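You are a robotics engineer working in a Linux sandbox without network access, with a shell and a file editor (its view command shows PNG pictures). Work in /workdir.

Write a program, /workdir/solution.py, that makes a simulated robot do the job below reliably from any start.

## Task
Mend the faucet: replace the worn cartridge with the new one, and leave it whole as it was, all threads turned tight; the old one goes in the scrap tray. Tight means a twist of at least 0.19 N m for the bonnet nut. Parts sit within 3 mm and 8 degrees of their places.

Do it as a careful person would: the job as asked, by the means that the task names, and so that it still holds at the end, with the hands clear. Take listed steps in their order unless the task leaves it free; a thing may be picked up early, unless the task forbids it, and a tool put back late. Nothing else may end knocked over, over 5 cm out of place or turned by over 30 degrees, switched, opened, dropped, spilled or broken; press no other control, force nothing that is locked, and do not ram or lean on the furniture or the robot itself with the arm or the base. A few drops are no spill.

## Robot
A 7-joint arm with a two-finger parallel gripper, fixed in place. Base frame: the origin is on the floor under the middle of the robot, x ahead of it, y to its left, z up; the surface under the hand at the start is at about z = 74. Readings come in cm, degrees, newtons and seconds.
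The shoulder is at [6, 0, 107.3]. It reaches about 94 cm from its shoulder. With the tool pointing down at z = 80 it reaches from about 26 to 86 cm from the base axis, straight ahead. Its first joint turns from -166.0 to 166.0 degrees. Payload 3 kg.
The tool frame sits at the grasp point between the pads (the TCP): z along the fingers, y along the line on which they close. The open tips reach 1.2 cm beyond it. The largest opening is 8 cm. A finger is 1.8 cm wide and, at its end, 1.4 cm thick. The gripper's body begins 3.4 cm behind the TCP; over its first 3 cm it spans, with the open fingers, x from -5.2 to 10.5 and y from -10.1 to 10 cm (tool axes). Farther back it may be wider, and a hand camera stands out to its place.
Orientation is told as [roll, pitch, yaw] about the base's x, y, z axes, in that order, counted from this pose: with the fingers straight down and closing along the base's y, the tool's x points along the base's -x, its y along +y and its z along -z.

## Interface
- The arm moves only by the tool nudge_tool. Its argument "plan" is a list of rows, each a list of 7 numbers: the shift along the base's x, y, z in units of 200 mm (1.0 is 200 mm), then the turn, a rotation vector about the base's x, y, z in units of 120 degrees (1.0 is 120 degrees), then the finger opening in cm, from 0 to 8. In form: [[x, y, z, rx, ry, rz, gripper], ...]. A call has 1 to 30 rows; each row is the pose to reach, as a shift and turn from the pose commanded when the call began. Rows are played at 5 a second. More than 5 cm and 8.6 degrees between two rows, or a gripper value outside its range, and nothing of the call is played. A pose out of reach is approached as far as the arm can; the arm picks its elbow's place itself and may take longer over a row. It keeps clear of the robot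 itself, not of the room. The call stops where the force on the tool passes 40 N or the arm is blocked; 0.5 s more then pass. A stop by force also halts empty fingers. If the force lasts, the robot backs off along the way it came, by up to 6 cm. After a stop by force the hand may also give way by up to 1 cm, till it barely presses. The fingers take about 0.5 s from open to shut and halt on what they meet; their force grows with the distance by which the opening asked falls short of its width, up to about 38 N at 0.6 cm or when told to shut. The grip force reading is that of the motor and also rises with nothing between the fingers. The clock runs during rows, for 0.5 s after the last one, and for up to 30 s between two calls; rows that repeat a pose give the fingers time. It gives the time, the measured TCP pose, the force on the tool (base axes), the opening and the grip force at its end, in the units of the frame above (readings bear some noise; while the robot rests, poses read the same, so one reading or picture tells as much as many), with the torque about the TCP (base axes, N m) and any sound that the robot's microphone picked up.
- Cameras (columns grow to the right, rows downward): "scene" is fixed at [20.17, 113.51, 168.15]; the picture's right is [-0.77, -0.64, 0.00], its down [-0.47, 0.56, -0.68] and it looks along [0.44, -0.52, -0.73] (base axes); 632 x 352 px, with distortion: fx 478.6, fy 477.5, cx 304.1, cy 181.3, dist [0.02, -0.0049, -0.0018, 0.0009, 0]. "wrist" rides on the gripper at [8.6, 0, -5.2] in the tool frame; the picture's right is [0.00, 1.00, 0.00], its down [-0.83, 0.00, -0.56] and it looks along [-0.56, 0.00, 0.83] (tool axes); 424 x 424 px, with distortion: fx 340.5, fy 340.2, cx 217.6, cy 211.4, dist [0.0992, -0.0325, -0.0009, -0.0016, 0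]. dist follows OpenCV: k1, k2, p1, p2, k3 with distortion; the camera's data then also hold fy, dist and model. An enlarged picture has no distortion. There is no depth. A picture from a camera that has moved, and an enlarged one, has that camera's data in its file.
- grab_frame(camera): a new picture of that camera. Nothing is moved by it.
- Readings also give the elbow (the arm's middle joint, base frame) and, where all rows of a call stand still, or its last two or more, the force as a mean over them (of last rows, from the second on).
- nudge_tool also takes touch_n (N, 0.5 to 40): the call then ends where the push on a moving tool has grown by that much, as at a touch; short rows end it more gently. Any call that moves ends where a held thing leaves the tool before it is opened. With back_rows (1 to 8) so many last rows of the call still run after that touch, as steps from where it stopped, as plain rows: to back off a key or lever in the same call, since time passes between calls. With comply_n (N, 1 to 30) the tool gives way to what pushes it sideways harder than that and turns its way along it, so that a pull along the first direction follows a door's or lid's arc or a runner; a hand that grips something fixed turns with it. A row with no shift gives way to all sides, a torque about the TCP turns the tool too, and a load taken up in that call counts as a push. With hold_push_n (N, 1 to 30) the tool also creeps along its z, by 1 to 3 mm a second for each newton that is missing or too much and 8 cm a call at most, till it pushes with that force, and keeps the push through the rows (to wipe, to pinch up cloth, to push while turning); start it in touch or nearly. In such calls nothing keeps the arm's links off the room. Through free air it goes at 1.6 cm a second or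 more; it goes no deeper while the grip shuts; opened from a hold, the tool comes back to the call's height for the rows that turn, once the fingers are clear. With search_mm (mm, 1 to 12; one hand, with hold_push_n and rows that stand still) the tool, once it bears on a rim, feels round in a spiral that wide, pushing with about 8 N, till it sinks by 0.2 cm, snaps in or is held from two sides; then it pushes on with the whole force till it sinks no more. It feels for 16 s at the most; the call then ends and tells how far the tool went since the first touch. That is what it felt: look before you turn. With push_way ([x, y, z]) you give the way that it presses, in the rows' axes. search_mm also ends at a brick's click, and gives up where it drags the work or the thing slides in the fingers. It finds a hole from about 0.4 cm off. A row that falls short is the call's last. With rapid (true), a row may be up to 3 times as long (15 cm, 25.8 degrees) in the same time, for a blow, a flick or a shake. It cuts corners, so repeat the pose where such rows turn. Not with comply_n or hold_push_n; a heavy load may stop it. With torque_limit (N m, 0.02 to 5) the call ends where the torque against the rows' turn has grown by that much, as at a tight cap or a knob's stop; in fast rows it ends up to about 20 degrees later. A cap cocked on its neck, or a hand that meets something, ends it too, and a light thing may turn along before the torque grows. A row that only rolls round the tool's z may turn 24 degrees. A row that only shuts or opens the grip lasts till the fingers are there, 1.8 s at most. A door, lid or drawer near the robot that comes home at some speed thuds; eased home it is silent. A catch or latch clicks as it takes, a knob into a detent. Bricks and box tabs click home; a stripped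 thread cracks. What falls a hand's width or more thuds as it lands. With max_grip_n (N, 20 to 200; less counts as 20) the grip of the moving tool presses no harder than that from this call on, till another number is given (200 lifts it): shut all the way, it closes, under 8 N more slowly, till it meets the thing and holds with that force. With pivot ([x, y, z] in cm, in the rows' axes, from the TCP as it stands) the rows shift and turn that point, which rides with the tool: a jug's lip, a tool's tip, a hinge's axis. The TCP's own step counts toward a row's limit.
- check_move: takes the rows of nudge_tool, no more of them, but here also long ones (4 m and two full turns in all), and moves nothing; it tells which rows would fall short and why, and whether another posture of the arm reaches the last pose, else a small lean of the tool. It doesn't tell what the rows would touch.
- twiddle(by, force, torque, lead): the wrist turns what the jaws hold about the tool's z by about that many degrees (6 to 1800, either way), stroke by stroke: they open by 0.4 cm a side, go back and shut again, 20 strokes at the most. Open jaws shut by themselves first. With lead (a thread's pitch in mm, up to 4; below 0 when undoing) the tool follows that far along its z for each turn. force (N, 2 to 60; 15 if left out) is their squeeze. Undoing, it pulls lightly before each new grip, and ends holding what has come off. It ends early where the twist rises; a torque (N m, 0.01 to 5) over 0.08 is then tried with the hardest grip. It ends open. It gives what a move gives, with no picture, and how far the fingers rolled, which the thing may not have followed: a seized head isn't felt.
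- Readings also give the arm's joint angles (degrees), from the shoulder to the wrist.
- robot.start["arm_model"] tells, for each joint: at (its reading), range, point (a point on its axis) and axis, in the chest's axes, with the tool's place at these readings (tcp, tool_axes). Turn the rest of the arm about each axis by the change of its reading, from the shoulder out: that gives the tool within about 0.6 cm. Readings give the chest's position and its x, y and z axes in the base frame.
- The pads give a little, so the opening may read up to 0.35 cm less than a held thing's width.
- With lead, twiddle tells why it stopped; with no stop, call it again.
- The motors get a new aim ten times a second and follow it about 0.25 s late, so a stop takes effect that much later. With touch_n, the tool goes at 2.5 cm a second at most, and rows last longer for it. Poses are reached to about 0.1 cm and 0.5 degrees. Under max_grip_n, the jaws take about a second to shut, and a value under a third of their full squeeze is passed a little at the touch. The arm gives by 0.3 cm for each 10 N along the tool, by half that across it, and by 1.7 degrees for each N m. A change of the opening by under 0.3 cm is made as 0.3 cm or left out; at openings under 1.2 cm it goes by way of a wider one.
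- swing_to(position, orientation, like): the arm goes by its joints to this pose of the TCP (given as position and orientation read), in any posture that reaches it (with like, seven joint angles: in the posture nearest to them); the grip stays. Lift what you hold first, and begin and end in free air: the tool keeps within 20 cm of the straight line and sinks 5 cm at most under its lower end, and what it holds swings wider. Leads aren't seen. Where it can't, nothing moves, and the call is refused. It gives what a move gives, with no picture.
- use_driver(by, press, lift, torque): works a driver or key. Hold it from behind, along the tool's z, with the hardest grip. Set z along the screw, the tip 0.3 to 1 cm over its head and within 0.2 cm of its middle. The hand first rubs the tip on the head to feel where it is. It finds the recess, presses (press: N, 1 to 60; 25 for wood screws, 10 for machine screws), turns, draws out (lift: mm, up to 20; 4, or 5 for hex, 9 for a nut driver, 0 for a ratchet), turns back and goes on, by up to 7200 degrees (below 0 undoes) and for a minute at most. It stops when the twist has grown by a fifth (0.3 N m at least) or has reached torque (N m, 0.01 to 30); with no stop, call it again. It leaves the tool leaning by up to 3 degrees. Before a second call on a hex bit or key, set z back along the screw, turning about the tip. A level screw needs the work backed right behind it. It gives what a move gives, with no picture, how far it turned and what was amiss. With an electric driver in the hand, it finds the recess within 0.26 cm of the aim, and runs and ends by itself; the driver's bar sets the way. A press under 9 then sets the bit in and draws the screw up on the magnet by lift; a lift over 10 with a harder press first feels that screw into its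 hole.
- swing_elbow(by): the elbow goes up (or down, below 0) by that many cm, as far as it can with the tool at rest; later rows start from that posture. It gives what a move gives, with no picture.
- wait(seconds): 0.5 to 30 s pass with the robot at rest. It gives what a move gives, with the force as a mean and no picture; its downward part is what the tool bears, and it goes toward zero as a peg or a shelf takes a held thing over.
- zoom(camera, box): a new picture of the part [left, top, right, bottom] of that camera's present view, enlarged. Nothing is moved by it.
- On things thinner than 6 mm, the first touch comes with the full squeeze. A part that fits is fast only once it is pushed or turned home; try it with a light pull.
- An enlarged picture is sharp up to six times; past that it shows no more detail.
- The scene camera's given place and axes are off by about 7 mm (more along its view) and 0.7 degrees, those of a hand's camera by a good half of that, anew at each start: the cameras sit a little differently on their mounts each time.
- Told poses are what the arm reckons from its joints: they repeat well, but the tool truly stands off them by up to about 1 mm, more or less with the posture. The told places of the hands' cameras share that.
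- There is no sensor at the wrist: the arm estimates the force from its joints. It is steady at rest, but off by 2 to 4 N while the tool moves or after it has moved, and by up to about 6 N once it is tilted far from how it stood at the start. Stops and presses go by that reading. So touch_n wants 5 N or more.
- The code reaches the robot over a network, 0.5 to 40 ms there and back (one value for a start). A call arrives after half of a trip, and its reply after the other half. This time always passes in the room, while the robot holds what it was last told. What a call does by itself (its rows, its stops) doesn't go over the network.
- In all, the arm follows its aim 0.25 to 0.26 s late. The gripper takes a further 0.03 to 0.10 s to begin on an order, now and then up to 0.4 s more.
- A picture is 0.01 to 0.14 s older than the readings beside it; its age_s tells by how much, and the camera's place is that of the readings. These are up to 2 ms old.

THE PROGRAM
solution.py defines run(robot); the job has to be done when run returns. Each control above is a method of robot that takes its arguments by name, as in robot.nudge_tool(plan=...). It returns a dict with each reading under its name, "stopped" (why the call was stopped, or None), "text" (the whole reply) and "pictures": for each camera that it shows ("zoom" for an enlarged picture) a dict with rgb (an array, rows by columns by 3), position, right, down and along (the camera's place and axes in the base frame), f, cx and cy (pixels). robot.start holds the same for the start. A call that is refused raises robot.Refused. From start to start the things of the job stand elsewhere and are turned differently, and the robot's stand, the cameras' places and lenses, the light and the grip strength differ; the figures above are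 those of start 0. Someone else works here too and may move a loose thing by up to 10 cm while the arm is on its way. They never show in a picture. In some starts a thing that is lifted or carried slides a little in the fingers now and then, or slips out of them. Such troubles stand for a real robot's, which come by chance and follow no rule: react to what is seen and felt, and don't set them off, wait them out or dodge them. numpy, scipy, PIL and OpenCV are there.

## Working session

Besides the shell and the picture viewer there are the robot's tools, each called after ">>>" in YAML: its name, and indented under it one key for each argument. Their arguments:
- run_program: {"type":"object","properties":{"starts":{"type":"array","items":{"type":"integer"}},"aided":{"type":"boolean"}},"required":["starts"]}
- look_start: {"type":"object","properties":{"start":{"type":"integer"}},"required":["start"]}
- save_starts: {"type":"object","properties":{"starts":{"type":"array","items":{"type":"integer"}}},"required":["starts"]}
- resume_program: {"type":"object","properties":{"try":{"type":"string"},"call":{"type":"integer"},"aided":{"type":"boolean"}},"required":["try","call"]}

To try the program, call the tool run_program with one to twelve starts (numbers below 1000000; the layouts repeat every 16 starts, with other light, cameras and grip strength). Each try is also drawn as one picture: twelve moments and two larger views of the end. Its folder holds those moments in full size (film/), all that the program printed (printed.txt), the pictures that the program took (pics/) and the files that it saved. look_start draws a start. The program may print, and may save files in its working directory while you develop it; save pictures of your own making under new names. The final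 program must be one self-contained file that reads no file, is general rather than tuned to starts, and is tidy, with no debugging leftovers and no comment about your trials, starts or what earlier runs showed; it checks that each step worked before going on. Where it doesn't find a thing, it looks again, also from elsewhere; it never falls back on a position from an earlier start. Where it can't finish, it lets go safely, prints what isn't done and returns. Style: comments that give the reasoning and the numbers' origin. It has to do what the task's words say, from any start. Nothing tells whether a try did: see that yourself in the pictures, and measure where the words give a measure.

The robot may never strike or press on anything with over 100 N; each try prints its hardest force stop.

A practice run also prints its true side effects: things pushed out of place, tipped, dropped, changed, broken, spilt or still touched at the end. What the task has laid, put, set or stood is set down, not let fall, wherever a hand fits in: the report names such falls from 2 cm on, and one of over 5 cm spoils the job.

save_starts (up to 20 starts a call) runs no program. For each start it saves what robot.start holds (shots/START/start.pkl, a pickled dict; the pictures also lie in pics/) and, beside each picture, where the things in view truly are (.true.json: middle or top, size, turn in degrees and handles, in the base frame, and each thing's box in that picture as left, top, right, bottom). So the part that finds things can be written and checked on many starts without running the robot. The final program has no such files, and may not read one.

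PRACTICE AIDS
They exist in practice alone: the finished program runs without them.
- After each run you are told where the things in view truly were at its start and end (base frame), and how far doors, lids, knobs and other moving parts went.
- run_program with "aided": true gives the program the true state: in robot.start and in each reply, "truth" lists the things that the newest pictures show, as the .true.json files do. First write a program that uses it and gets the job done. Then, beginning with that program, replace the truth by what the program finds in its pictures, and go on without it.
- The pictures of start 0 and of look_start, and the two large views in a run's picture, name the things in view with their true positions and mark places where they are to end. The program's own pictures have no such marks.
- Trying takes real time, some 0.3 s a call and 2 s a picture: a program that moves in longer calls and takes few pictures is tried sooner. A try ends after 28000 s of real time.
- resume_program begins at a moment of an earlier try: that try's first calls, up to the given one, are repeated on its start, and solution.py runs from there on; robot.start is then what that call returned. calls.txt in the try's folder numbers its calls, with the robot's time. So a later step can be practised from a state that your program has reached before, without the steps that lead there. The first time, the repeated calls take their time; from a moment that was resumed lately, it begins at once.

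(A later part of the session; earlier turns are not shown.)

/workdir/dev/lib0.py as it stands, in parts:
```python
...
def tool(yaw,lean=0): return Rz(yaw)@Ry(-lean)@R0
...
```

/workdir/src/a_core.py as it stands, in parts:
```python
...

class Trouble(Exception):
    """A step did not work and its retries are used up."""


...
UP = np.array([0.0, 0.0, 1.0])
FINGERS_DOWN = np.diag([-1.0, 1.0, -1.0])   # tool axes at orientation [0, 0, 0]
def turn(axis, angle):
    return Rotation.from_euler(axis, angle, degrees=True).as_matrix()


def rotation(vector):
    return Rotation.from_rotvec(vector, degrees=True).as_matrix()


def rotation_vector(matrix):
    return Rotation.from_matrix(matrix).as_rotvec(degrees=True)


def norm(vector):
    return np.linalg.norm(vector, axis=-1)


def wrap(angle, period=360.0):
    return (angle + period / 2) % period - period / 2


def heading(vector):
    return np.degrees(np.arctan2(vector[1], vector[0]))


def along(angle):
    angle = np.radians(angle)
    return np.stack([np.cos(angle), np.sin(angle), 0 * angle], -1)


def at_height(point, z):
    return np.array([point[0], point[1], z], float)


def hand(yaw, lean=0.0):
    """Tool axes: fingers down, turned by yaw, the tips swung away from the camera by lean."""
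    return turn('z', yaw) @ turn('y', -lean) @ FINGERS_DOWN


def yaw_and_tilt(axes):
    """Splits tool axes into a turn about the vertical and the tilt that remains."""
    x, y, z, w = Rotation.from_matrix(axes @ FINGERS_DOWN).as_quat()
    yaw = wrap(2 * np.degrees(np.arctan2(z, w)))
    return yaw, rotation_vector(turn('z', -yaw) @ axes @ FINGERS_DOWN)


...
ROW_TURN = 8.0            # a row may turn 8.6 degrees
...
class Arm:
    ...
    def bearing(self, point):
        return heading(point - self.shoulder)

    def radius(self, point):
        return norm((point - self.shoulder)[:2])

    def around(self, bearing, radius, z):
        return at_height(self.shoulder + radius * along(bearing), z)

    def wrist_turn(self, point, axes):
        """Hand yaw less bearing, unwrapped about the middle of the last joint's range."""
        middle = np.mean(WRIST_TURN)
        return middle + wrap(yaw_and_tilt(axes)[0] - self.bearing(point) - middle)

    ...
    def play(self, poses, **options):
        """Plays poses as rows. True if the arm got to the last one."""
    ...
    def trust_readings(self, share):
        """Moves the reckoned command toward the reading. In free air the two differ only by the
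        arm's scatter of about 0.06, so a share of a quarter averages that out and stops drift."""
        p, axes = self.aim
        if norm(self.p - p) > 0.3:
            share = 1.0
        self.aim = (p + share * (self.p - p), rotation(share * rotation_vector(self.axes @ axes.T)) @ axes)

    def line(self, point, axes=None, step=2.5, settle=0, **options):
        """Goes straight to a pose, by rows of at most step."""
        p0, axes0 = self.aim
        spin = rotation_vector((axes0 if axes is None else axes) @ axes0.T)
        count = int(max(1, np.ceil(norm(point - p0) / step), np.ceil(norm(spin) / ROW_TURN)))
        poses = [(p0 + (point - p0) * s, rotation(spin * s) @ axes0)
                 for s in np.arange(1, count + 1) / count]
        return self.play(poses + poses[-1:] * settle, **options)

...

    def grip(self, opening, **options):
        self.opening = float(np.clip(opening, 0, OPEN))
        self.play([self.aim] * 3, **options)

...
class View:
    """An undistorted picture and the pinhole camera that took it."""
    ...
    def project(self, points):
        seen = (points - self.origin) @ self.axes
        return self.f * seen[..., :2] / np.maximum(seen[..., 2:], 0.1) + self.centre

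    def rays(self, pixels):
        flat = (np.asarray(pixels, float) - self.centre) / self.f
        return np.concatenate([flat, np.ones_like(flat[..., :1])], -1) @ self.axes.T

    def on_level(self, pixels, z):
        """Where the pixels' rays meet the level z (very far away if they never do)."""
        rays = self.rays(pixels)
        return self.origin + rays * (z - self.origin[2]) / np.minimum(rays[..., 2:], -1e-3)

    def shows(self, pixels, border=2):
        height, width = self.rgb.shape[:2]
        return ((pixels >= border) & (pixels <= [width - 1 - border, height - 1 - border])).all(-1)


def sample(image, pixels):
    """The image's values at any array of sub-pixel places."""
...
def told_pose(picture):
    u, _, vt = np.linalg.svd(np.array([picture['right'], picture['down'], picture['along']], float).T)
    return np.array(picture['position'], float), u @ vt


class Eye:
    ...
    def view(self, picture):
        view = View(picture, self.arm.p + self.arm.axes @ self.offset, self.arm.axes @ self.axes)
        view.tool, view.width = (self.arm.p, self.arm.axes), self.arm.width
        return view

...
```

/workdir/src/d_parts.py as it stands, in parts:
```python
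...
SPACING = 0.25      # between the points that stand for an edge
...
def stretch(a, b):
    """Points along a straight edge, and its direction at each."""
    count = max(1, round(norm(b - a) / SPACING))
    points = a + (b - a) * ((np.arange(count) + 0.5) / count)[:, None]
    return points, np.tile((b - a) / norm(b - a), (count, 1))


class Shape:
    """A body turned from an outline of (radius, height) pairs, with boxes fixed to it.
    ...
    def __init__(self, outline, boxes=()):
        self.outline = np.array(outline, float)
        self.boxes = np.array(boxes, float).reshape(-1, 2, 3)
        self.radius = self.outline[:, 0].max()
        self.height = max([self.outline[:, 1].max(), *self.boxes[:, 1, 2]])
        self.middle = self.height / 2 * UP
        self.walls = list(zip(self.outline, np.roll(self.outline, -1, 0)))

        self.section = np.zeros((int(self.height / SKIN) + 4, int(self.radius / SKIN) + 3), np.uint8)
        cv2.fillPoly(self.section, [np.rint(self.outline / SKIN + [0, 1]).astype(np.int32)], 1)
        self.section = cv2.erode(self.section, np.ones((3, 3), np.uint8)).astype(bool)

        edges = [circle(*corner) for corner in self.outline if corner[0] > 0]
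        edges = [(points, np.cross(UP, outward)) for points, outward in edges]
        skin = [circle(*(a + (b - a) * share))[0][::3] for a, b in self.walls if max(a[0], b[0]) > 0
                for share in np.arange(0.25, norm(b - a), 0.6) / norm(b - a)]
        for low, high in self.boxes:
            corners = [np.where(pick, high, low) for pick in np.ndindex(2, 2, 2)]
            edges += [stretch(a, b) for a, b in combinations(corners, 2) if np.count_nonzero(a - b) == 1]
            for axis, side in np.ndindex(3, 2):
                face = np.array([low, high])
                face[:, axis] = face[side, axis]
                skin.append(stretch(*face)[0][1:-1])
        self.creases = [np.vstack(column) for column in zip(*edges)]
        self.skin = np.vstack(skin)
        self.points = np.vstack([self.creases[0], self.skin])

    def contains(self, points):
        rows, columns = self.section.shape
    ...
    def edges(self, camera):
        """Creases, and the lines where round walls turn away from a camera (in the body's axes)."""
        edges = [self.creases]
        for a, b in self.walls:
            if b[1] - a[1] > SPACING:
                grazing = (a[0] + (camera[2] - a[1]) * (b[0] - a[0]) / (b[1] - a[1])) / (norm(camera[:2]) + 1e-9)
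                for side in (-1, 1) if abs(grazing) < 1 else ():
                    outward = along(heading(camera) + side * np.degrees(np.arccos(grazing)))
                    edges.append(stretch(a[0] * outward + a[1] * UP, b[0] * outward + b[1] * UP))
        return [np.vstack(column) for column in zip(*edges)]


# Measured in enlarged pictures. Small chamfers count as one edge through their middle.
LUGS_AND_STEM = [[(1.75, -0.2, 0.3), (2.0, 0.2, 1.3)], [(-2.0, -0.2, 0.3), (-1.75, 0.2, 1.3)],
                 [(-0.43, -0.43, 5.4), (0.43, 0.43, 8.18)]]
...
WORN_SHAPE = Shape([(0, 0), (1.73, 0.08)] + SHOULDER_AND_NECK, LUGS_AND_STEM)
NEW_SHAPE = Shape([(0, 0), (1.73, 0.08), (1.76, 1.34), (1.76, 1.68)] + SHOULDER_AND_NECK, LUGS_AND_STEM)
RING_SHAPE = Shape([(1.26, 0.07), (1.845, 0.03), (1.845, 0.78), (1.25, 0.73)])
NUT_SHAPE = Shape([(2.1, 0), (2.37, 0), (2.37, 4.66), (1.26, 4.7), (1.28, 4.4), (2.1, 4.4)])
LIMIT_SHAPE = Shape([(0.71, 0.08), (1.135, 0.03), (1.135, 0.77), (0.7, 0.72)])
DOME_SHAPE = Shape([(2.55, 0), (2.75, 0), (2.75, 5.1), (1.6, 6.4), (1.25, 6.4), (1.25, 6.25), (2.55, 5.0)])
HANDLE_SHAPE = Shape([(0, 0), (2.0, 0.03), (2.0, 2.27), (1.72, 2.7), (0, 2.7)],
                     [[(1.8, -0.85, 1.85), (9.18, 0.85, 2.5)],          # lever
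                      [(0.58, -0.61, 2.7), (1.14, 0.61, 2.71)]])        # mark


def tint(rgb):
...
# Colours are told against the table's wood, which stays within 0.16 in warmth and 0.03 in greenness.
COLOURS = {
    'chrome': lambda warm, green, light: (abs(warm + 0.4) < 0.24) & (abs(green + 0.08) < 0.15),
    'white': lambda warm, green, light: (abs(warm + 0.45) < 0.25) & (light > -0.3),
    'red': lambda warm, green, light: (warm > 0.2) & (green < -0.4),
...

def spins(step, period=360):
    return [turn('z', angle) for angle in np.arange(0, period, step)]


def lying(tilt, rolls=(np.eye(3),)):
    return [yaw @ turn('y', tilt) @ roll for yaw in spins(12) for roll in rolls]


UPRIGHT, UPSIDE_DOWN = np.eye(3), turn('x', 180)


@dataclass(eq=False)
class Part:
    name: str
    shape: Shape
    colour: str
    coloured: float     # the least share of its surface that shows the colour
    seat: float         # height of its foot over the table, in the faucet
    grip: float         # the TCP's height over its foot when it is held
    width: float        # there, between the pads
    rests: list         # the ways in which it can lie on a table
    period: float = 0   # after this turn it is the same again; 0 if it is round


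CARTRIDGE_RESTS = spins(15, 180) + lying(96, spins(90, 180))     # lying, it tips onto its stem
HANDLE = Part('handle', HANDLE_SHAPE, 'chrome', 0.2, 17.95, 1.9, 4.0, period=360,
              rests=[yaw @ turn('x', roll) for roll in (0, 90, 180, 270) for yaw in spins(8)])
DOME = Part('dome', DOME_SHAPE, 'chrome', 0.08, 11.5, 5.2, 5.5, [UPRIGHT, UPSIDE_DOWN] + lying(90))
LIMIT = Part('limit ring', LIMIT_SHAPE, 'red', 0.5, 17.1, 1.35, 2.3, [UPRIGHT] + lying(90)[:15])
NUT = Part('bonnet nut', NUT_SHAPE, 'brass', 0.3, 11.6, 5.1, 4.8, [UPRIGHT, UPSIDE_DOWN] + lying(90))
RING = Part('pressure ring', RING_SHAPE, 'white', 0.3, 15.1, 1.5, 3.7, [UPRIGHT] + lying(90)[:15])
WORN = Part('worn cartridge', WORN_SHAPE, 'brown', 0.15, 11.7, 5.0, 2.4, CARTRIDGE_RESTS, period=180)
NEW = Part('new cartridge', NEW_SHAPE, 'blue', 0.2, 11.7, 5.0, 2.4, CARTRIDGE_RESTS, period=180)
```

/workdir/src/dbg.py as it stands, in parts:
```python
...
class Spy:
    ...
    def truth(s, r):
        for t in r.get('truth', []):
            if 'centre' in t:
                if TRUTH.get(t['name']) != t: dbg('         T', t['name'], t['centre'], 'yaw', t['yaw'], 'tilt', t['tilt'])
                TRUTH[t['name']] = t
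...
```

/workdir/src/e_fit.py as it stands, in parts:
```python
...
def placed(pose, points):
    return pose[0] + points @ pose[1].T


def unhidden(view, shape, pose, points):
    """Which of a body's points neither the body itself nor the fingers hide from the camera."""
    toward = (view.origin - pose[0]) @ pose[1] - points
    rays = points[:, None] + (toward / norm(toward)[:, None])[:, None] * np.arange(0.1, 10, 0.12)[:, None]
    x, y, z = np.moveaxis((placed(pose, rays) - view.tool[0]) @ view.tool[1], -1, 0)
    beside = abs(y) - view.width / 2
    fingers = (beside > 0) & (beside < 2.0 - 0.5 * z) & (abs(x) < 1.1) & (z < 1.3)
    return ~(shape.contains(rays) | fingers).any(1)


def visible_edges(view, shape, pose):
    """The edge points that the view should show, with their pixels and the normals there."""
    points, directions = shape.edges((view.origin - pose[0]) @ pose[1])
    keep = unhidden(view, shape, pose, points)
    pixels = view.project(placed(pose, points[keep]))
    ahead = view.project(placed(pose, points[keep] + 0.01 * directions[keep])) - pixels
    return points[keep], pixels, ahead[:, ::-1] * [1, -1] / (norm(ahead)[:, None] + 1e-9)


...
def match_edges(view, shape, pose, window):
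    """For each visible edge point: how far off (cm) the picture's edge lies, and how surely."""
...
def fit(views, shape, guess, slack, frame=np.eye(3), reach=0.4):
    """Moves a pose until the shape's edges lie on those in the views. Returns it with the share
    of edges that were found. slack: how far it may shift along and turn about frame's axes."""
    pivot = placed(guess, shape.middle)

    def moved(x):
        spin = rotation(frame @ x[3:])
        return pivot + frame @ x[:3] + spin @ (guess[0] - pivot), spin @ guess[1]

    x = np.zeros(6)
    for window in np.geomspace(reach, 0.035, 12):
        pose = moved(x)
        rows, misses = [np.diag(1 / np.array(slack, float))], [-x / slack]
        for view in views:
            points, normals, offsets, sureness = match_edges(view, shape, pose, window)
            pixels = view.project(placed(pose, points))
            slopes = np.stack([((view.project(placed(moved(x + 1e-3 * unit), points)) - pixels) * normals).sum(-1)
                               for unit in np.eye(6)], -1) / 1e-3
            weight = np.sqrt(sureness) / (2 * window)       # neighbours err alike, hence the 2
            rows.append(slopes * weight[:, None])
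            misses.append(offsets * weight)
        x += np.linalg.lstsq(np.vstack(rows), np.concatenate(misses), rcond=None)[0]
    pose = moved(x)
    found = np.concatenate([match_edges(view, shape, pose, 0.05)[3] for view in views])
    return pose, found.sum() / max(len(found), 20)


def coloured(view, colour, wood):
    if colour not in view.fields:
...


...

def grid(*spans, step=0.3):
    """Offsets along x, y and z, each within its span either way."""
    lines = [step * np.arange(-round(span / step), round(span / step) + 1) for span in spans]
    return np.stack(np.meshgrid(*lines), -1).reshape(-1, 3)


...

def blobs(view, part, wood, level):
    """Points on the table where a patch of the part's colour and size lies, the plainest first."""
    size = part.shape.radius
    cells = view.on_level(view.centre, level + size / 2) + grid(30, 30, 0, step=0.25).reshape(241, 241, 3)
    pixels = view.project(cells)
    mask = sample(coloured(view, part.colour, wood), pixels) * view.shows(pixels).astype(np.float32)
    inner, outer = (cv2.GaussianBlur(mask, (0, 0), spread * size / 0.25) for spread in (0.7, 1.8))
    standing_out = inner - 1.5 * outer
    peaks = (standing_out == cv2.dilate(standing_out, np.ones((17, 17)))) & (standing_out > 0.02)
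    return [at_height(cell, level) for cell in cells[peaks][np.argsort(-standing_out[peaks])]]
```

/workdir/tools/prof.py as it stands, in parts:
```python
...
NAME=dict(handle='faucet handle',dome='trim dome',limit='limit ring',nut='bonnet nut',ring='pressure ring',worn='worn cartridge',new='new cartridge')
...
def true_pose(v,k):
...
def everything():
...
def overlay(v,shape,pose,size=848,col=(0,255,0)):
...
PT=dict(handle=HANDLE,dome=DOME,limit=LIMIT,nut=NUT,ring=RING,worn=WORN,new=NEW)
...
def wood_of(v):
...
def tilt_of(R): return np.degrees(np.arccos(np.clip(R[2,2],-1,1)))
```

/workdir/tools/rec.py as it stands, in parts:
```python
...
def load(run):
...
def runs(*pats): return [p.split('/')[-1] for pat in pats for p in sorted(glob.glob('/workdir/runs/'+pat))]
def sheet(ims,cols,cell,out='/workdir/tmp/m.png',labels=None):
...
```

View /workdir/tmp/m.png

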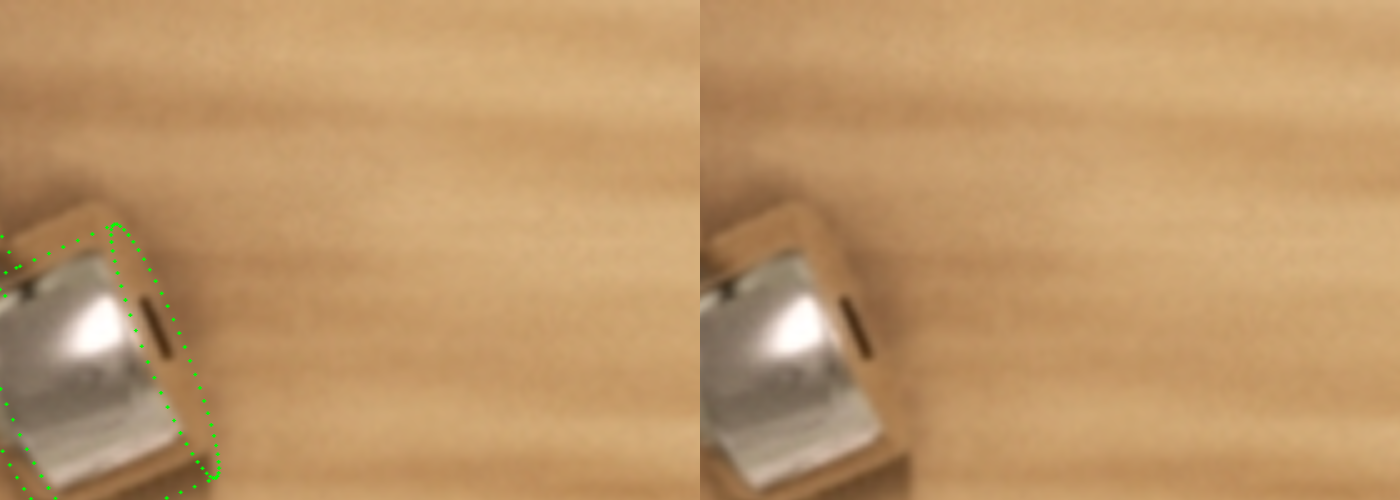

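```bash
cd /workdir && cat > tmp/a.py <<'E'
exec(open('/workdir/tools/prof.py').read())
A=everything(); ims=[]
def rect(v,z):
    F=v.N['F']; U=along(v.N['psi']+180); W=np.cross(UP,U); s=np.arange(-16,16,.07)
    P=F+z*UP+s[::-1,None,None]*U+s[None,::-1,None]*W; im=sample(v.rgb,v.project(P)).copy()
    for c in range(-15,16,5):
        q=int((16-c)/.07); cv2.line(im,(q,0),(q,457),(0,255,0),1); cv2.line(im,(0,q),(457,q),(0,255,0),1)
    return im
vs=[v for v in A if v.run=='024_start50' and v.tag=='lost'][:1]+[v for v in A if v.run=='024_start57' and v.tag=='survey'][1:2]
ims=[rect(vs[0],3),rect(vs[1],3),rect(vs[1],12),rect(vs[0],12)]
sheet(ims,4,457,labels=['z3','z3','z12','z12'])
S=pickle.load(open('shots/0/start.pkl','rb'))['pictures']['scene']; v=View(S,*told_pose(S)); v.f/=1.04
a,b=v.on_level(np.array([[93,332],[233,207]]),74); print('card foot',a,b,norm(a-b))
n=(b-a)/norm(b-a); r=v.rays([-1,202.]); t=((a-v.origin)@n)/(r@n); print('top', v.origin+t*r)
r=v.rays([173,104.]); t=((b-v.origin)@n)/(r@n); print('top', v.origin+t*r)
# spout from the scene zoom of start 0: axis (65,50), spout along -x
import json
J=json.load(open('runs/002_start0/pics/007_zoom.json')); print({k:J[k] for k in J if k in('f','cx','cy')})
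J['rgb']=cv2.imread('runs/002_start0/pics/007_zoom.png'); v=View(J,*told_pose(J))
for name,px,y in (('hub top',(281,768-698),50),('spout tip top near',(408,955-698),51.6),('spout tip bottom near',(406,970-698),51.6),('spout root top near',(293,903-698),51.6),('spout root bottom',(293,924-698),51.6),('aerator',(392,974-698),50.5),('lever tip',(393,831-698),50)):
    r=v.rays(px); print(name, v.origin+r*(y-v.origin[1])/r[1])
E
python3 tmp/a.py
```

```text
card foot [ 82.79 107.09  74.  ] [84.82 64.6  74.  ] 42.53084841402886
top [ 83.84 107.14 114.78]
top [ 99.68  65.32 100.02]
{'f': 1524.0, 'cx': 185.8, 'cy': 179.5}
hub top [64.71 50.   96.52]
spout tip top near [51.95 51.6  87.7 ]
spout tip bottom near [51.91 51.6  86.11]
spout root top near [61.79 51.6  86.07]
spout root bottom [61.64 51.6  83.87]
aerator [53.53 50.5  83.39]
lever tip [55.35 50.   96.4 ]
```

View /workdir/tmp/m.png

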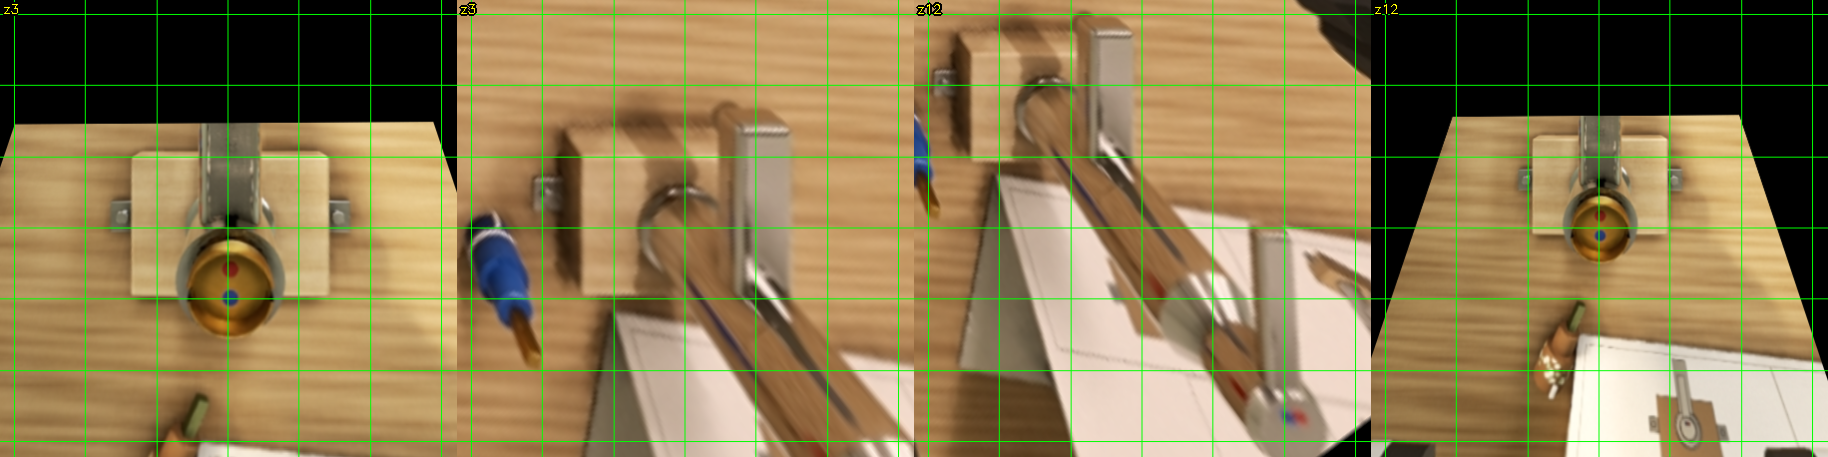

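```bash
cd /workdir && python3 - <<'E'
s=open('/workdir/src/a_core.py').read()
old=s[s.index("    def line(self, point"):s.index("    def grip(self, opening")]
new='''    def follow(self, waypoints, step, settle=0, **options):
        """Goes straight from pose to pose, by rows of at most step."""
        poses = [self.aim]
        for point, axes in waypoints:
            p0, axes0 = poses[-1]
            spin = rotation_vector(axes @ axes0.T)
            count = int(np.ceil(max(norm(point - p0) / step, norm(spin) / ROW_TURN) - 1e-3))
            poses += [(p0 + (point - p0) * s / count, rotation(spin * s / count) @ axes0) for s in range(1, count + 1)]
        return self.play(poses[1:] + poses[-1:] * settle, **options)

    def line(self, point, axes=None, step=2.5, settle=0, **options):
        return self.follow([(point, self.aim[1] if axes is None else axes)], step, settle, **options)

    def way_round(self, point, axes):
        """Poses round the base to a goal, the wrist turning the way that stays within its range."""
        def polar(p, a):
            return np.r_[self.bearing(p), self.radius(p), p[2], self.wrist_turn(p, a), yaw_and_tilt(a)[1]]
        begin, end = polar(*self.aim), polar(point, axes)
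        end[0] = begin[0] + wrap(end[0] - begin[0])
        change = end - begin
        length = norm([np.radians(change[0]) * max(begin[1], end[1]), change[1], change[2]])
        spin = np.hypot(change[0] + change[3], norm(change[4:]))
        count = int(max(1, np.ceil(length / 3), np.ceil(spin / (ROW_TURN - 0.5))))
        return [(self.around(*q[:3]), turn('z', q[0] + q[3]) @ rotation(q[4:]) @ FINGERS_DOWN)
                for q in np.linspace(begin, end, count + 1)]

    def arc(self, point, axes, settle=0):
        arrived = self.follow(self.way_round(point, axes), 3.5, settle)
        self.trust_readings(0.25)
        return arrived

'''
s=s.replace(old,new)
s=s.replace('''class Trouble(Exception):
    """A step did not work and its retries are used up."""
''','''class Again(Exception):
    """A part slipped, moved or stuck: it has to be looked for and handled anew."""


class Trouble(Exception):
    """A step did not work and its retries are used up."""
''')
s=s.replace('''def hand(yaw''','''def tilt_of(axes):
    return np.degrees(np.arccos(np.clip(axes[2, 2], -1, 1)))


def righting(axes):
    """The least turn that brings a body's z upright."""
    axis = np.cross(axes[:, 2], UP)
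    return rotation(axis / (norm(axis) + 1e-9) * tilt_of(axes))


def hand(yaw''')
open('/workdir/src/a_core.py','w').write(s)

s=open('/workdir/src/d_parts.py').read()
s=s[:s.index("def spins(")]+'''def spins(step, period=360):
    return [turn('z', angle) for angle in np.arange(0, period, step)]


def lying(tilt, period=360, rolls=(np.eye(3),)):
    return [yaw @ turn('y', tilt) @ roll for yaw in spins(12, period) for roll in rolls]


# The ways in which things lie on a table. Stem and lever sink until they touch it.
UPRIGHT, UPSIDE_DOWN = np.eye(3), turn('x', 180)
CUP_RESTS = [UPRIGHT, UPSIDE_DOWN] + lying(90)
RING_RESTS = [UPRIGHT] + lying(90, 180)
CARTRIDGE_RESTS = spins(15, 180) + lying(96, rolls=spins(90, 180))
HANDLE_RESTS = [yaw @ turn('y', sag) @ turn('x', roll)
                for roll, sag in ((0, 0), (90, 7), (180, 0), (270, 7)) for yaw in spins(8)]


@dataclass(eq=False)
class Part:
    name: str
    shape: Shape
    rests: list
    colour: str
    coloured: float         # the least share of its surface that shows the colour
    period: float = 0       # after this turn it is the same again; 0 if it is round
    seat: float = 0         # height of its foot over the table, in the faucet
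    width: float = 0        # between the pads
    pinch: tuple = ()       # how far from its foot it is held: standing, lying, upside down
    depth: float = 0.6      # how far beyond the TCP that is
    steady: float = 22      # let go with less tilt than this, it rocks upright


HANDLE = Part('handle', HANDLE_SHAPE, HANDLE_RESTS, 'chrome', 0.2, 360, 17.95, 4.0, (1.3, 0.6, 0.6), steady=35)
DOME = Part('dome', DOME_SHAPE, CUP_RESTS, 'chrome', 0.08, 0, 11.5, 5.5, (4.65, 4.0, 1.0))
LIMIT = Part('limit ring', LIMIT_SHAPE, RING_RESTS, 'red', 0.5, 0, 17.1, 2.3, (0.4, 0.4, 0.4), 0.95, 55)
NUT = Part('bonnet nut', NUT_SHAPE, CUP_RESTS, 'brass', 0.3, 0, 11.6, 4.8, (4.3, 3.7, 1.0), 0.7)
RING = Part('pressure ring', RING_SHAPE, RING_RESTS, 'white', 0.3, 0, 15.1, 3.7, (0.5, 0.4, 0.4), 0.95, 55)
WORN = Part('worn cartridge', WORN_SHAPE, CARTRIDGE_RESTS, 'brown', 0.15, 180, 11.7, 2.4, (4.45,) * 3)
NEW = Part('new cartridge', NEW_SHAPE, CARTRIDGE_RESTS, 'blue', 0.2, 180, 11.7, 2.4, (4.45,) * 3)
TRAY = Part('scrap tray', TRAY_SHAPE, spins(8, 180), 'red', 0.7, 180)
'''
s=s.replace('''                      [(0.58, -0.61, 2.7), (1.14, 0.61, 2.71)]])        # mark
''','''                      [(0.58, -0.61, 2.7), (1.14, 0.61, 2.71)]])        # mark
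TRAY_SHAPE = Shape([(0, 0), (0, 3.0)], [[(-6.5, -5.5, 0), (6.5, 5.5, 3.0)]])
''')
s=s.replace('''        self.radius = self.outline[:, 0].max()
''','''        self.radius = max([self.outline[:, 0].max(), *self.boxes[:, 1, 1]])
''')
s=s.replace("if b[1] - a[1] > SPACING:","if b[1] - a[1] > SPACING and a[0] > 0:")
s=s.replace('''        self.points = np.vstack([self.creases[0], self.skin])
''','''        self.points = np.vstack([self.creases[0], self.skin])
        self.size = norm(self.points - self.middle).max()
''')
open('/workdir/src/d_parts.py','w').write(s)

s=open('/workdir/src/e_fit.py').read()
s=s[:s.index("def blobs(")]+'''def blobs(view, part, wood, level):
    """Points on the table where a patch of the part's colour and size lies, the plainest first."""
    size = part.shape.radius
    cells = view.on_level(view.centre, level + size / 2) + grid(30, 30, 0, step=0.25).reshape(241, 241, 3)
    pixels = view.project(cells)
    seen = view.shows(pixels) & ~behind_fingers(view, view.origin + 11 * unit(cells - view.origin), 1.2)

    def blurred(colour, spread):
        return cv2.GaussianBlur(sample(coloured(view, colour, wood), pixels) * seen, (0, 0), spread * size / 0.25)
    standing_out = (blurred(part.colour, 0.7) - 1.3 * blurred(part.colour, 1.8)) * (0.2 + blurred('wood', 1.8))
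    peaks = (standing_out == cv2.dilate(standing_out, np.ones((17, 17)))) & (standing_out > 0.015)
    return [at_height(cell, level) for cell in cells[peaks][np.argsort(-standing_out[peaks])]]
'''
old=s[s.index("def unhidden("):s.index("def visible_edges(")]
s=s.replace(old,'''def behind_fingers(view, points, margin=0.0):
    """Which points lie in the fingers or behind them, as the camera sees it."""
    rays = view.origin + unit(points - view.origin)[..., None, :] * np.arange(8, 14, 0.25)[:, None]
    x, y, z = np.moveaxis((rays - view.tool[0]) @ view.tool[1], -1, 0)
    beside = abs(y) - view.width / 2
    within = (beside > -margin) & (beside < 2.0 - 0.5 * z + margin) & (abs(x) < 1.1 + margin) & (z < 1.3 + margin)
    return (within & (np.arange(8, 14, 0.25) < norm(points - view.origin)[..., None])).any(-1)


def unhidden(view, shape, pose, points):
    """Which of a body's points neither the body itself nor the fingers hide from the camera."""
    toward = unit((view.origin - pose[0]) @ pose[1] - points)
    rays = points[:, None] + toward[:, None] * np.arange(0.1, 8, 0.12)[:, None]
    return ~shape.contains(rays).any(1) & ~behind_fingers(view, placed(pose, points))


''')
s=s.replace("view.origin + 11 * unit(cells - view.origin), 1.2)","cells, 0.4)")
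s=s.replace("ahead[:, ::-1] * [1, -1] / (norm(ahead)[:, None] + 1e-9)","unit(ahead)[:, ::-1] * [1, -1]")
s=s.replace("1e-3 * unit), points","1e-3 * change), points").replace("for unit in np.eye(6)","for change in np.eye(6)")
s=s.replace('''def grid(*spans''','''def best_spin(view, shape, pose, span):
    """Turns a pose about its own axis to where lugs and stem agree best with the view. Their
    edges lie close together, so a fit alone may settle on the wrong ones."""
    def agreement(angle):
        points, _, _, sureness = match_edges(view, shape, (pose[0], pose[1] @ turn('z', angle)), 0.025)
        on_boxes = ((points[:, None] >= shape.boxes[:, 0]) & (points[:, None] <= shape.boxes[:, 1])).all(-1).any(-1)
        return sureness[on_boxes].sum() / (on_boxes.sum() + 10)
    angles = np.arange(-span, span, 1.0)
    scores = np.convolve([agreement(angle) for angle in angles], [1, 2, 3, 2, 1], 'same')
    return pose[0], pose[1] @ turn('z', angles[scores.argmax()])


def grid(*spans''')
open('/workdir/src/e_fit.py','w').write(s)
s=open('/workdir/src/d_parts.py').read()
s=s.replace("COLOURS = {\n","COLOURS = {\n    'wood': lambda warm, green, light: (abs(warm) < 0.22) & (abs(green) < 0.07),\n")
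open('/workdir/src/d_parts.py','w').write(s)
s=open('/workdir/src/a_core.py').read()
s=s.replace('''def wrap(''','''def unit(vector):
    return vector / (norm(vector)[..., None] + 1e-9)


def wrap(''').replace('''    axis = np.cross(axes[:, 2], UP)
    return rotation(axis / (norm(axis) + 1e-9) * tilt_of(axes))''','''    return rotation(unit(np.cross(axes[:, 2], UP)) * tilt_of(axes))''')
open('/workdir/src/a_core.py','w').write(s)
E
cat > tmp/a.py <<'E'
exec(open('/workdir/tools/prof.py').read())
import time
A=everything()
for r in runs('022*','024*'):
    o=[]
    for v in A:
        if v.run!=r or v.tag not in ('near:new','low:new','taken:new','over:new','close:new','done:new','held:worn'): continue
        k=v.tag.split(':')[1]; P=PT[k]; tp=true_pose(v,k)
        if tp is None or tp[2]>3: continue
        p=tp[0]+UP*(v.N['F'][2]-74)
        pose,s=fit([v],P.shape,(p,tp[1]@turn('z',9)),[.3,.3,.1,1,1,8],reach=.25)
        pose=best_spin(v,P.shape,pose,90 if v.tag.startswith('near') else 40)
        o.append('%s %.1f'%(v.tag[:4],wrap(heading(pose[1][:,0])-heading(tp[1][:,0]),180)))
        if v.tag=='taken:new': o.append('[rel %d]'%wrap(heading(tp[1][:,0])-heading(v.tool[1][:,0]),180))
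    print(r[4:],*o)
for k in ('ring','limit','nut','dome','new','handle'):
    o=[]
    for v in A:
        if v.tag=='wide:'+k and true_pose(v,k):
            B=blobs(v,PT[k],wood_of(v),74); c=np.array(v.truth[NAME[k]]['centre']); e=[norm((b-c)[:2]) for b in B]
            o.append('%d/%d(%.1f)'%(np.argmin(e),len(B),min(e)))
    print(k,*o)
E
time python3 tmp/a.py
```

```text
start48 held -7.0 near 2.6 low: 1.9 take 1.4 [rel 67] over 1.4 clos 1.8 done 2.4
start49 held 4.6 near 2.6 low: 2.0 take -10.9 [rel -45] over 2.1 clos 2.1 done -2.2
start50
start51 held -8.1 near 0.6 low: 1.4 take 2.6 [rel 78] over 2.8 clos 1.5 done 2.0
start52 held 6.6 near -84.7 low: 0.3 take 1.1 [rel -48] over 2.1 clos -6.4
start53 held -6.9 near -0.8 low: -0.8 take -0.7 [rel 12] over -1.1 clos -1.2 done 3.5
start54 held -8.3 near -1.8 low: -1.3 take -1.5 [rel 20] over -1.0 clos -3.5 done -1.6
start55 held 7.4 near -0.1 low: -1.3 take -0.2 [rel -85] over 0.5 clos 0.4 done 4.0
start56
start57 held -12.2 near -0.7 low: 5.1 take 3.7 [rel -72] over -2.1 clos -2.1 done 1.7
start58
start59 held -6.4 near -0.4 low: -0.0 take 1.1 [rel -54] over -0.9 clos -0.3 done 0.7
start60 held 2.8 near -3.0 low: -2.7 take 0.5 [rel -65] over -2.7 clos -2.1 done 1.8
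ring 0/1(0.2) 1/6(0.1) 1/4(0.2) 0/3(0.3) 0/2(0.1) 1/3(0.3) 2/8(0.2) 0/2(0.3) 0/6(0.2) 1/8(0.1)
limit 0/4(0.2) 0/3(0.2) 0/1(0.0) 0/3(0.0) 0/7(0.1) 0/2(0.2) 0/3(0.3)
nut 0/2(0.6) 0/1(0.6) 0/4(0.4) 0/1(1.2) 0/1(1.2) 0/2(0.4) 0/4(0.3) 0/1(0.3)
dome 0/6(0.8) 0/6(1.0) 0/4(0.9) 0/5(1.0) 0/3(1.0) 0/4(0.9) 0/4(1.0)
new 0/1(0.8) 0/1(1.0) 0/1(0.8) 0/2(1.0) 0/1(0.9) 0/1(1.1) 0/1(1.0) 0/2(0.8) 0/2(0.8) 0/2(1.0)
handle 2/5(2.6) 3/9(2.8) 0/7(4.3) 1/11(2.1) 2/4(2.5) 1/8(2.7) 1/7(2.5)
real	0m41.194s
user	0m40.503s
sys	0m0.860s
```

```bash
cd /workdir && cat > tmp/a.py <<'E'
exec(open('/workdir/tools/prof.py').read())
A=everything(); ims=[]; L=[]
for r,t in (('022_start48','near:new'),('024_start52','near:new'),('024_start60','near:new'),('022_start48','over:new'),('024_start53','over:new'),('024_start55','over:new'),('024_start54','held:worn'),('024_start55','done:new')):
    v=[v for v in A if v.run==r and v.tag==t][0]; k=t.split(':')[1]; P=PT[k]; tp=true_pose(v,k)
    pose,s=fit([v],P.shape,(tp[0]+UP*(v.N['F'][2]-74),tp[1]),[.3,.3,.1,1,1,.01],reach=.25)
    im=overlay(v,P.shape,pose,1696,(255,0,0)); c=v.project(placed(pose,np.array([0,0,.9])))*4
    x,y=int(c[0])-400,max(0,int(c[1])-220); a=im[y:y+400,x:x+800]
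    c=v.project(placed(pose,np.array([0,0,8.0 if t[:4] in('near','done') else 5.6])))*4; x,y=int(c[0])-400,min(1696-340,int(c[1])-190)
    ims.append(np.vstack([a,im[y:y+340,x:x+800]])); L.append(r[4:]+t)
sheet(ims,4,480,labels=L)
E
python3 tmp/a.py
```

```text
(no output)
```

View /workdir/tmp/m.png

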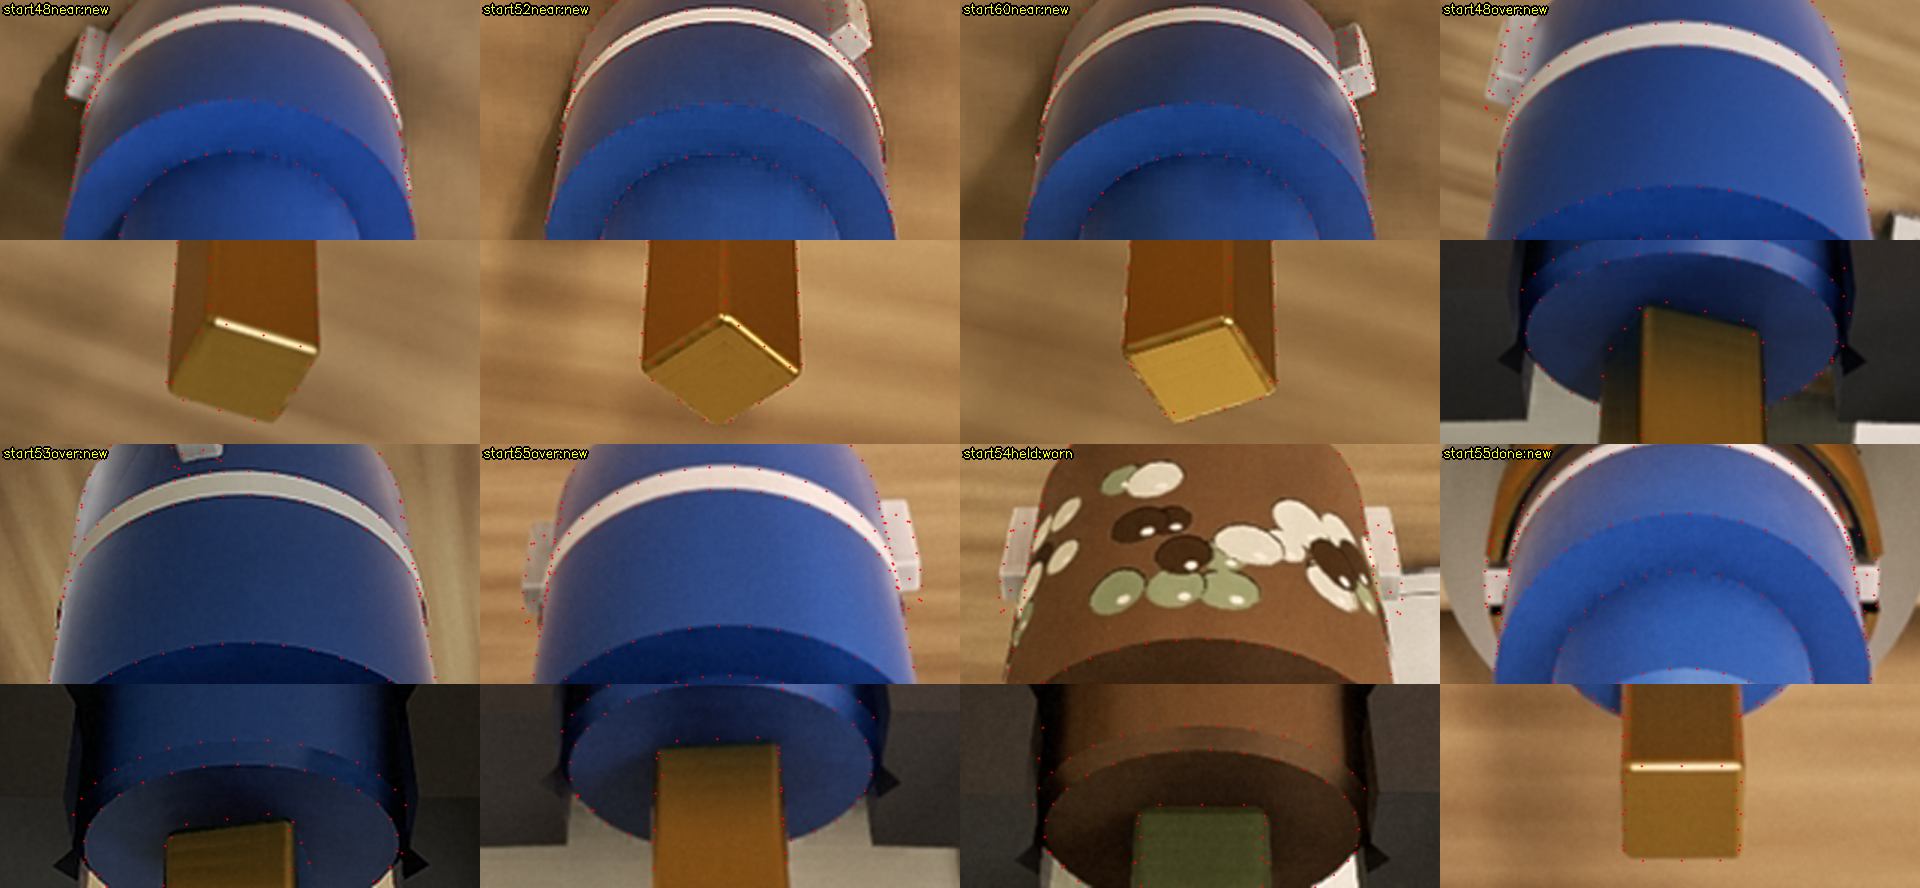

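```bash
cd /workdir && sed -i 's/    count = max(1, round(norm(b - a) \/ SPACING))/    count = max(3, round(norm(b - a) \/ SPACING))/' src/d_parts.py && cat > tmp/a.py <<'E'
exec(open('/workdir/tools/prof.py').read())
A=everything(); D=[]
for v in A:
    if v.tag not in ('near:new','low:new','taken:new','over:new','held:worn','carried:worn'): continue
    k=v.tag.split(':')[1]; P=PT[k]; tp=true_pose(v,k)
    if tp is None or tp[2]>3: continue
    D.append((v,fit([v],P.shape,(tp[0]+UP*(v.N['F'][2]-74),tp[1]),[.3,.3,.1,1,1,.01],reach=.25)[0]))
def score(q):
    r,w,z0,z1,s,top=q
    sh=Shape(WORN_SHAPE.outline,[[(1.75,-w,z0),(r,w,z1)],[(-r,-w,z0),(-1.75,w,z1)],[(-s,-s,5.4),(s,s,top)]]); t=0
    for v,pose in D:
        P,_,_,su=match_edges(v,sh,pose,.025); m=((P[:,None]>=sh.boxes[:,0])&(P[:,None]<=sh.boxes[:,1])).all(-1).any(-1); t+=su[m].mean()
    return t/len(D)
q=np.array([2.0,.2,.1,1.0,.44,8.18]); best=score(q)
for step in (.08,.04,.02):
    for i in range(6):
        for sg in (1,-1):
            while 1:
                p=q.copy(); p[i]+=sg*step*(.5 if i in(0,1,4) else 1); s=score(p)
                if s>best: best,q=s,p
                else: break
    print(q.round(3).tolist(),best)
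E
time python3 tmp/a.py
```

```text
[2.04, 0.24, 0.1, 1.08, 0.44, 8.18] 0.4622272336697168
[2.04, 0.2, 0.06, 1.08, 0.42, 8.18] 0.5195106685704464
[2.03, 0.21, 0.06, 1.06, 0.43, 8.16] 0.52416083506668
real	0m20.116s
user	0m19.800s
sys	0m0.475s
```

```bash
cd /workdir && python3 - <<'E'
s=open('/workdir/src/d_parts.py').read()
s=s.replace("[[(1.75, -0.2, 0.3), (2.0, 0.2, 1.3)], [(-2.0, -0.2, 0.3), (-1.75, 0.2, 1.3)],","[[(1.75, -0.21, 0.06), (2.02, 0.21, 1.06)], [(-2.02, -0.21, 0.06), (-1.75, 0.21, 1.06)],").replace("8.18)]]","8.17)]]")
open('/workdir/src/d_parts.py','w').write(s)
E
cat > tmp/a.py <<'E'
exec(open('/workdir/tools/prof.py').read())
A=everything()
for r in runs('022*','024*'):
    o=[]
    for v in A:
        if v.run!=r or v.tag not in ('near:new','low:new','taken:new','over:new','close:new','done:new','held:worn'): continue
        k=v.tag.split(':')[1]; P=PT[k]; tp=true_pose(v,k)
        if tp is None or tp[2]>3: continue
        p=tp[0]+UP*(v.N['F'][2]-74)
        pose,s=fit([v],P.shape,(p,tp[1]@turn('z',9)),[.3,.3,.1,1,1,8],reach=.25)
        pose=best_spin(v,P.shape,pose,90 if v.tag.startswith('near') else 40)
        pose2,s=fit([v],P.shape,pose,[.1,.1,.1,1,1,3],reach=.05)
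        o.append('%s %.1f/%.1f'%(v.tag[:4],wrap(heading(pose[1][:,0])-heading(tp[1][:,0]),180),wrap(heading(pose2[1][:,0])-heading(tp[1][:,0]),180)))
    print(r[4:],*o)
E
time python3 tmp/a.py
```

```text
start48 held -0.7/-0.1 near 1.0/0.9 low: 0.7/0.6 take 0.6/0.6 over 0.3/-0.0 clos 0.6/0.4 done 0.1/-0.0
start49 held -0.3/0.0 near 1.0/0.9 low: 0.9/0.7 take 0.8/0.5 over 1.5/1.4 clos 1.4/1.2 done -1.2/-0.5
start50
start51 held 0.5/0.2 near 0.1/-0.0 low: -0.1/-0.2 take -0.0/-0.2 over 0.3/0.1 clos 0.5/0.2 done 0.1/-0.1
start52 held 1.2/1.0 near -0.0/-0.3 low: 0.3/-0.1 take 0.3/-0.1 over 1.6/1.4 clos 1.3/1.0
start53 held -0.9/-0.6 near -0.4/-0.5 low: -0.4/-0.5 take -0.4/-0.6 over -0.6/-0.8 clos -0.5/-0.7 done -0.1/-0.4
start54 held 1.0/0.7 near -0.4/-0.6 low: -0.2/-0.4 take -0.3/-0.6 over -0.2/-0.5 clos -0.1/-0.1 done 0.2/-0.0
start55 held 0.3/0.4 near -0.5/-0.6 low: -0.5/-0.7 take -0.4/-0.5 over 0.7/0.6 clos 0.4/0.2 done -0.6/-0.0
start56
start57 held 0.2/-0.1 near -0.3/-0.6 low: 0.4/0.0 take -0.1/-0.6 over -0.8/-0.7 clos -1.0/-0.8 done -0.1/-0.2
start58
start59 held -0.5/-0.3 near 0.2/-0.1 low: 1.1/0.8 take 1.4/1.2 over 0.7/0.5 clos 0.8/0.6 done 0.4/0.3
start60 held 1.5/0.4 near -2.1/-1.6 low: -1.6/-1.3 take -1.3/-1.1 over -1.3/-1.1 clos -1.0/-0.5 done 0.3/0.2
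real	0m44.608s
user	0m44.166s
sys	0m0.527s
```

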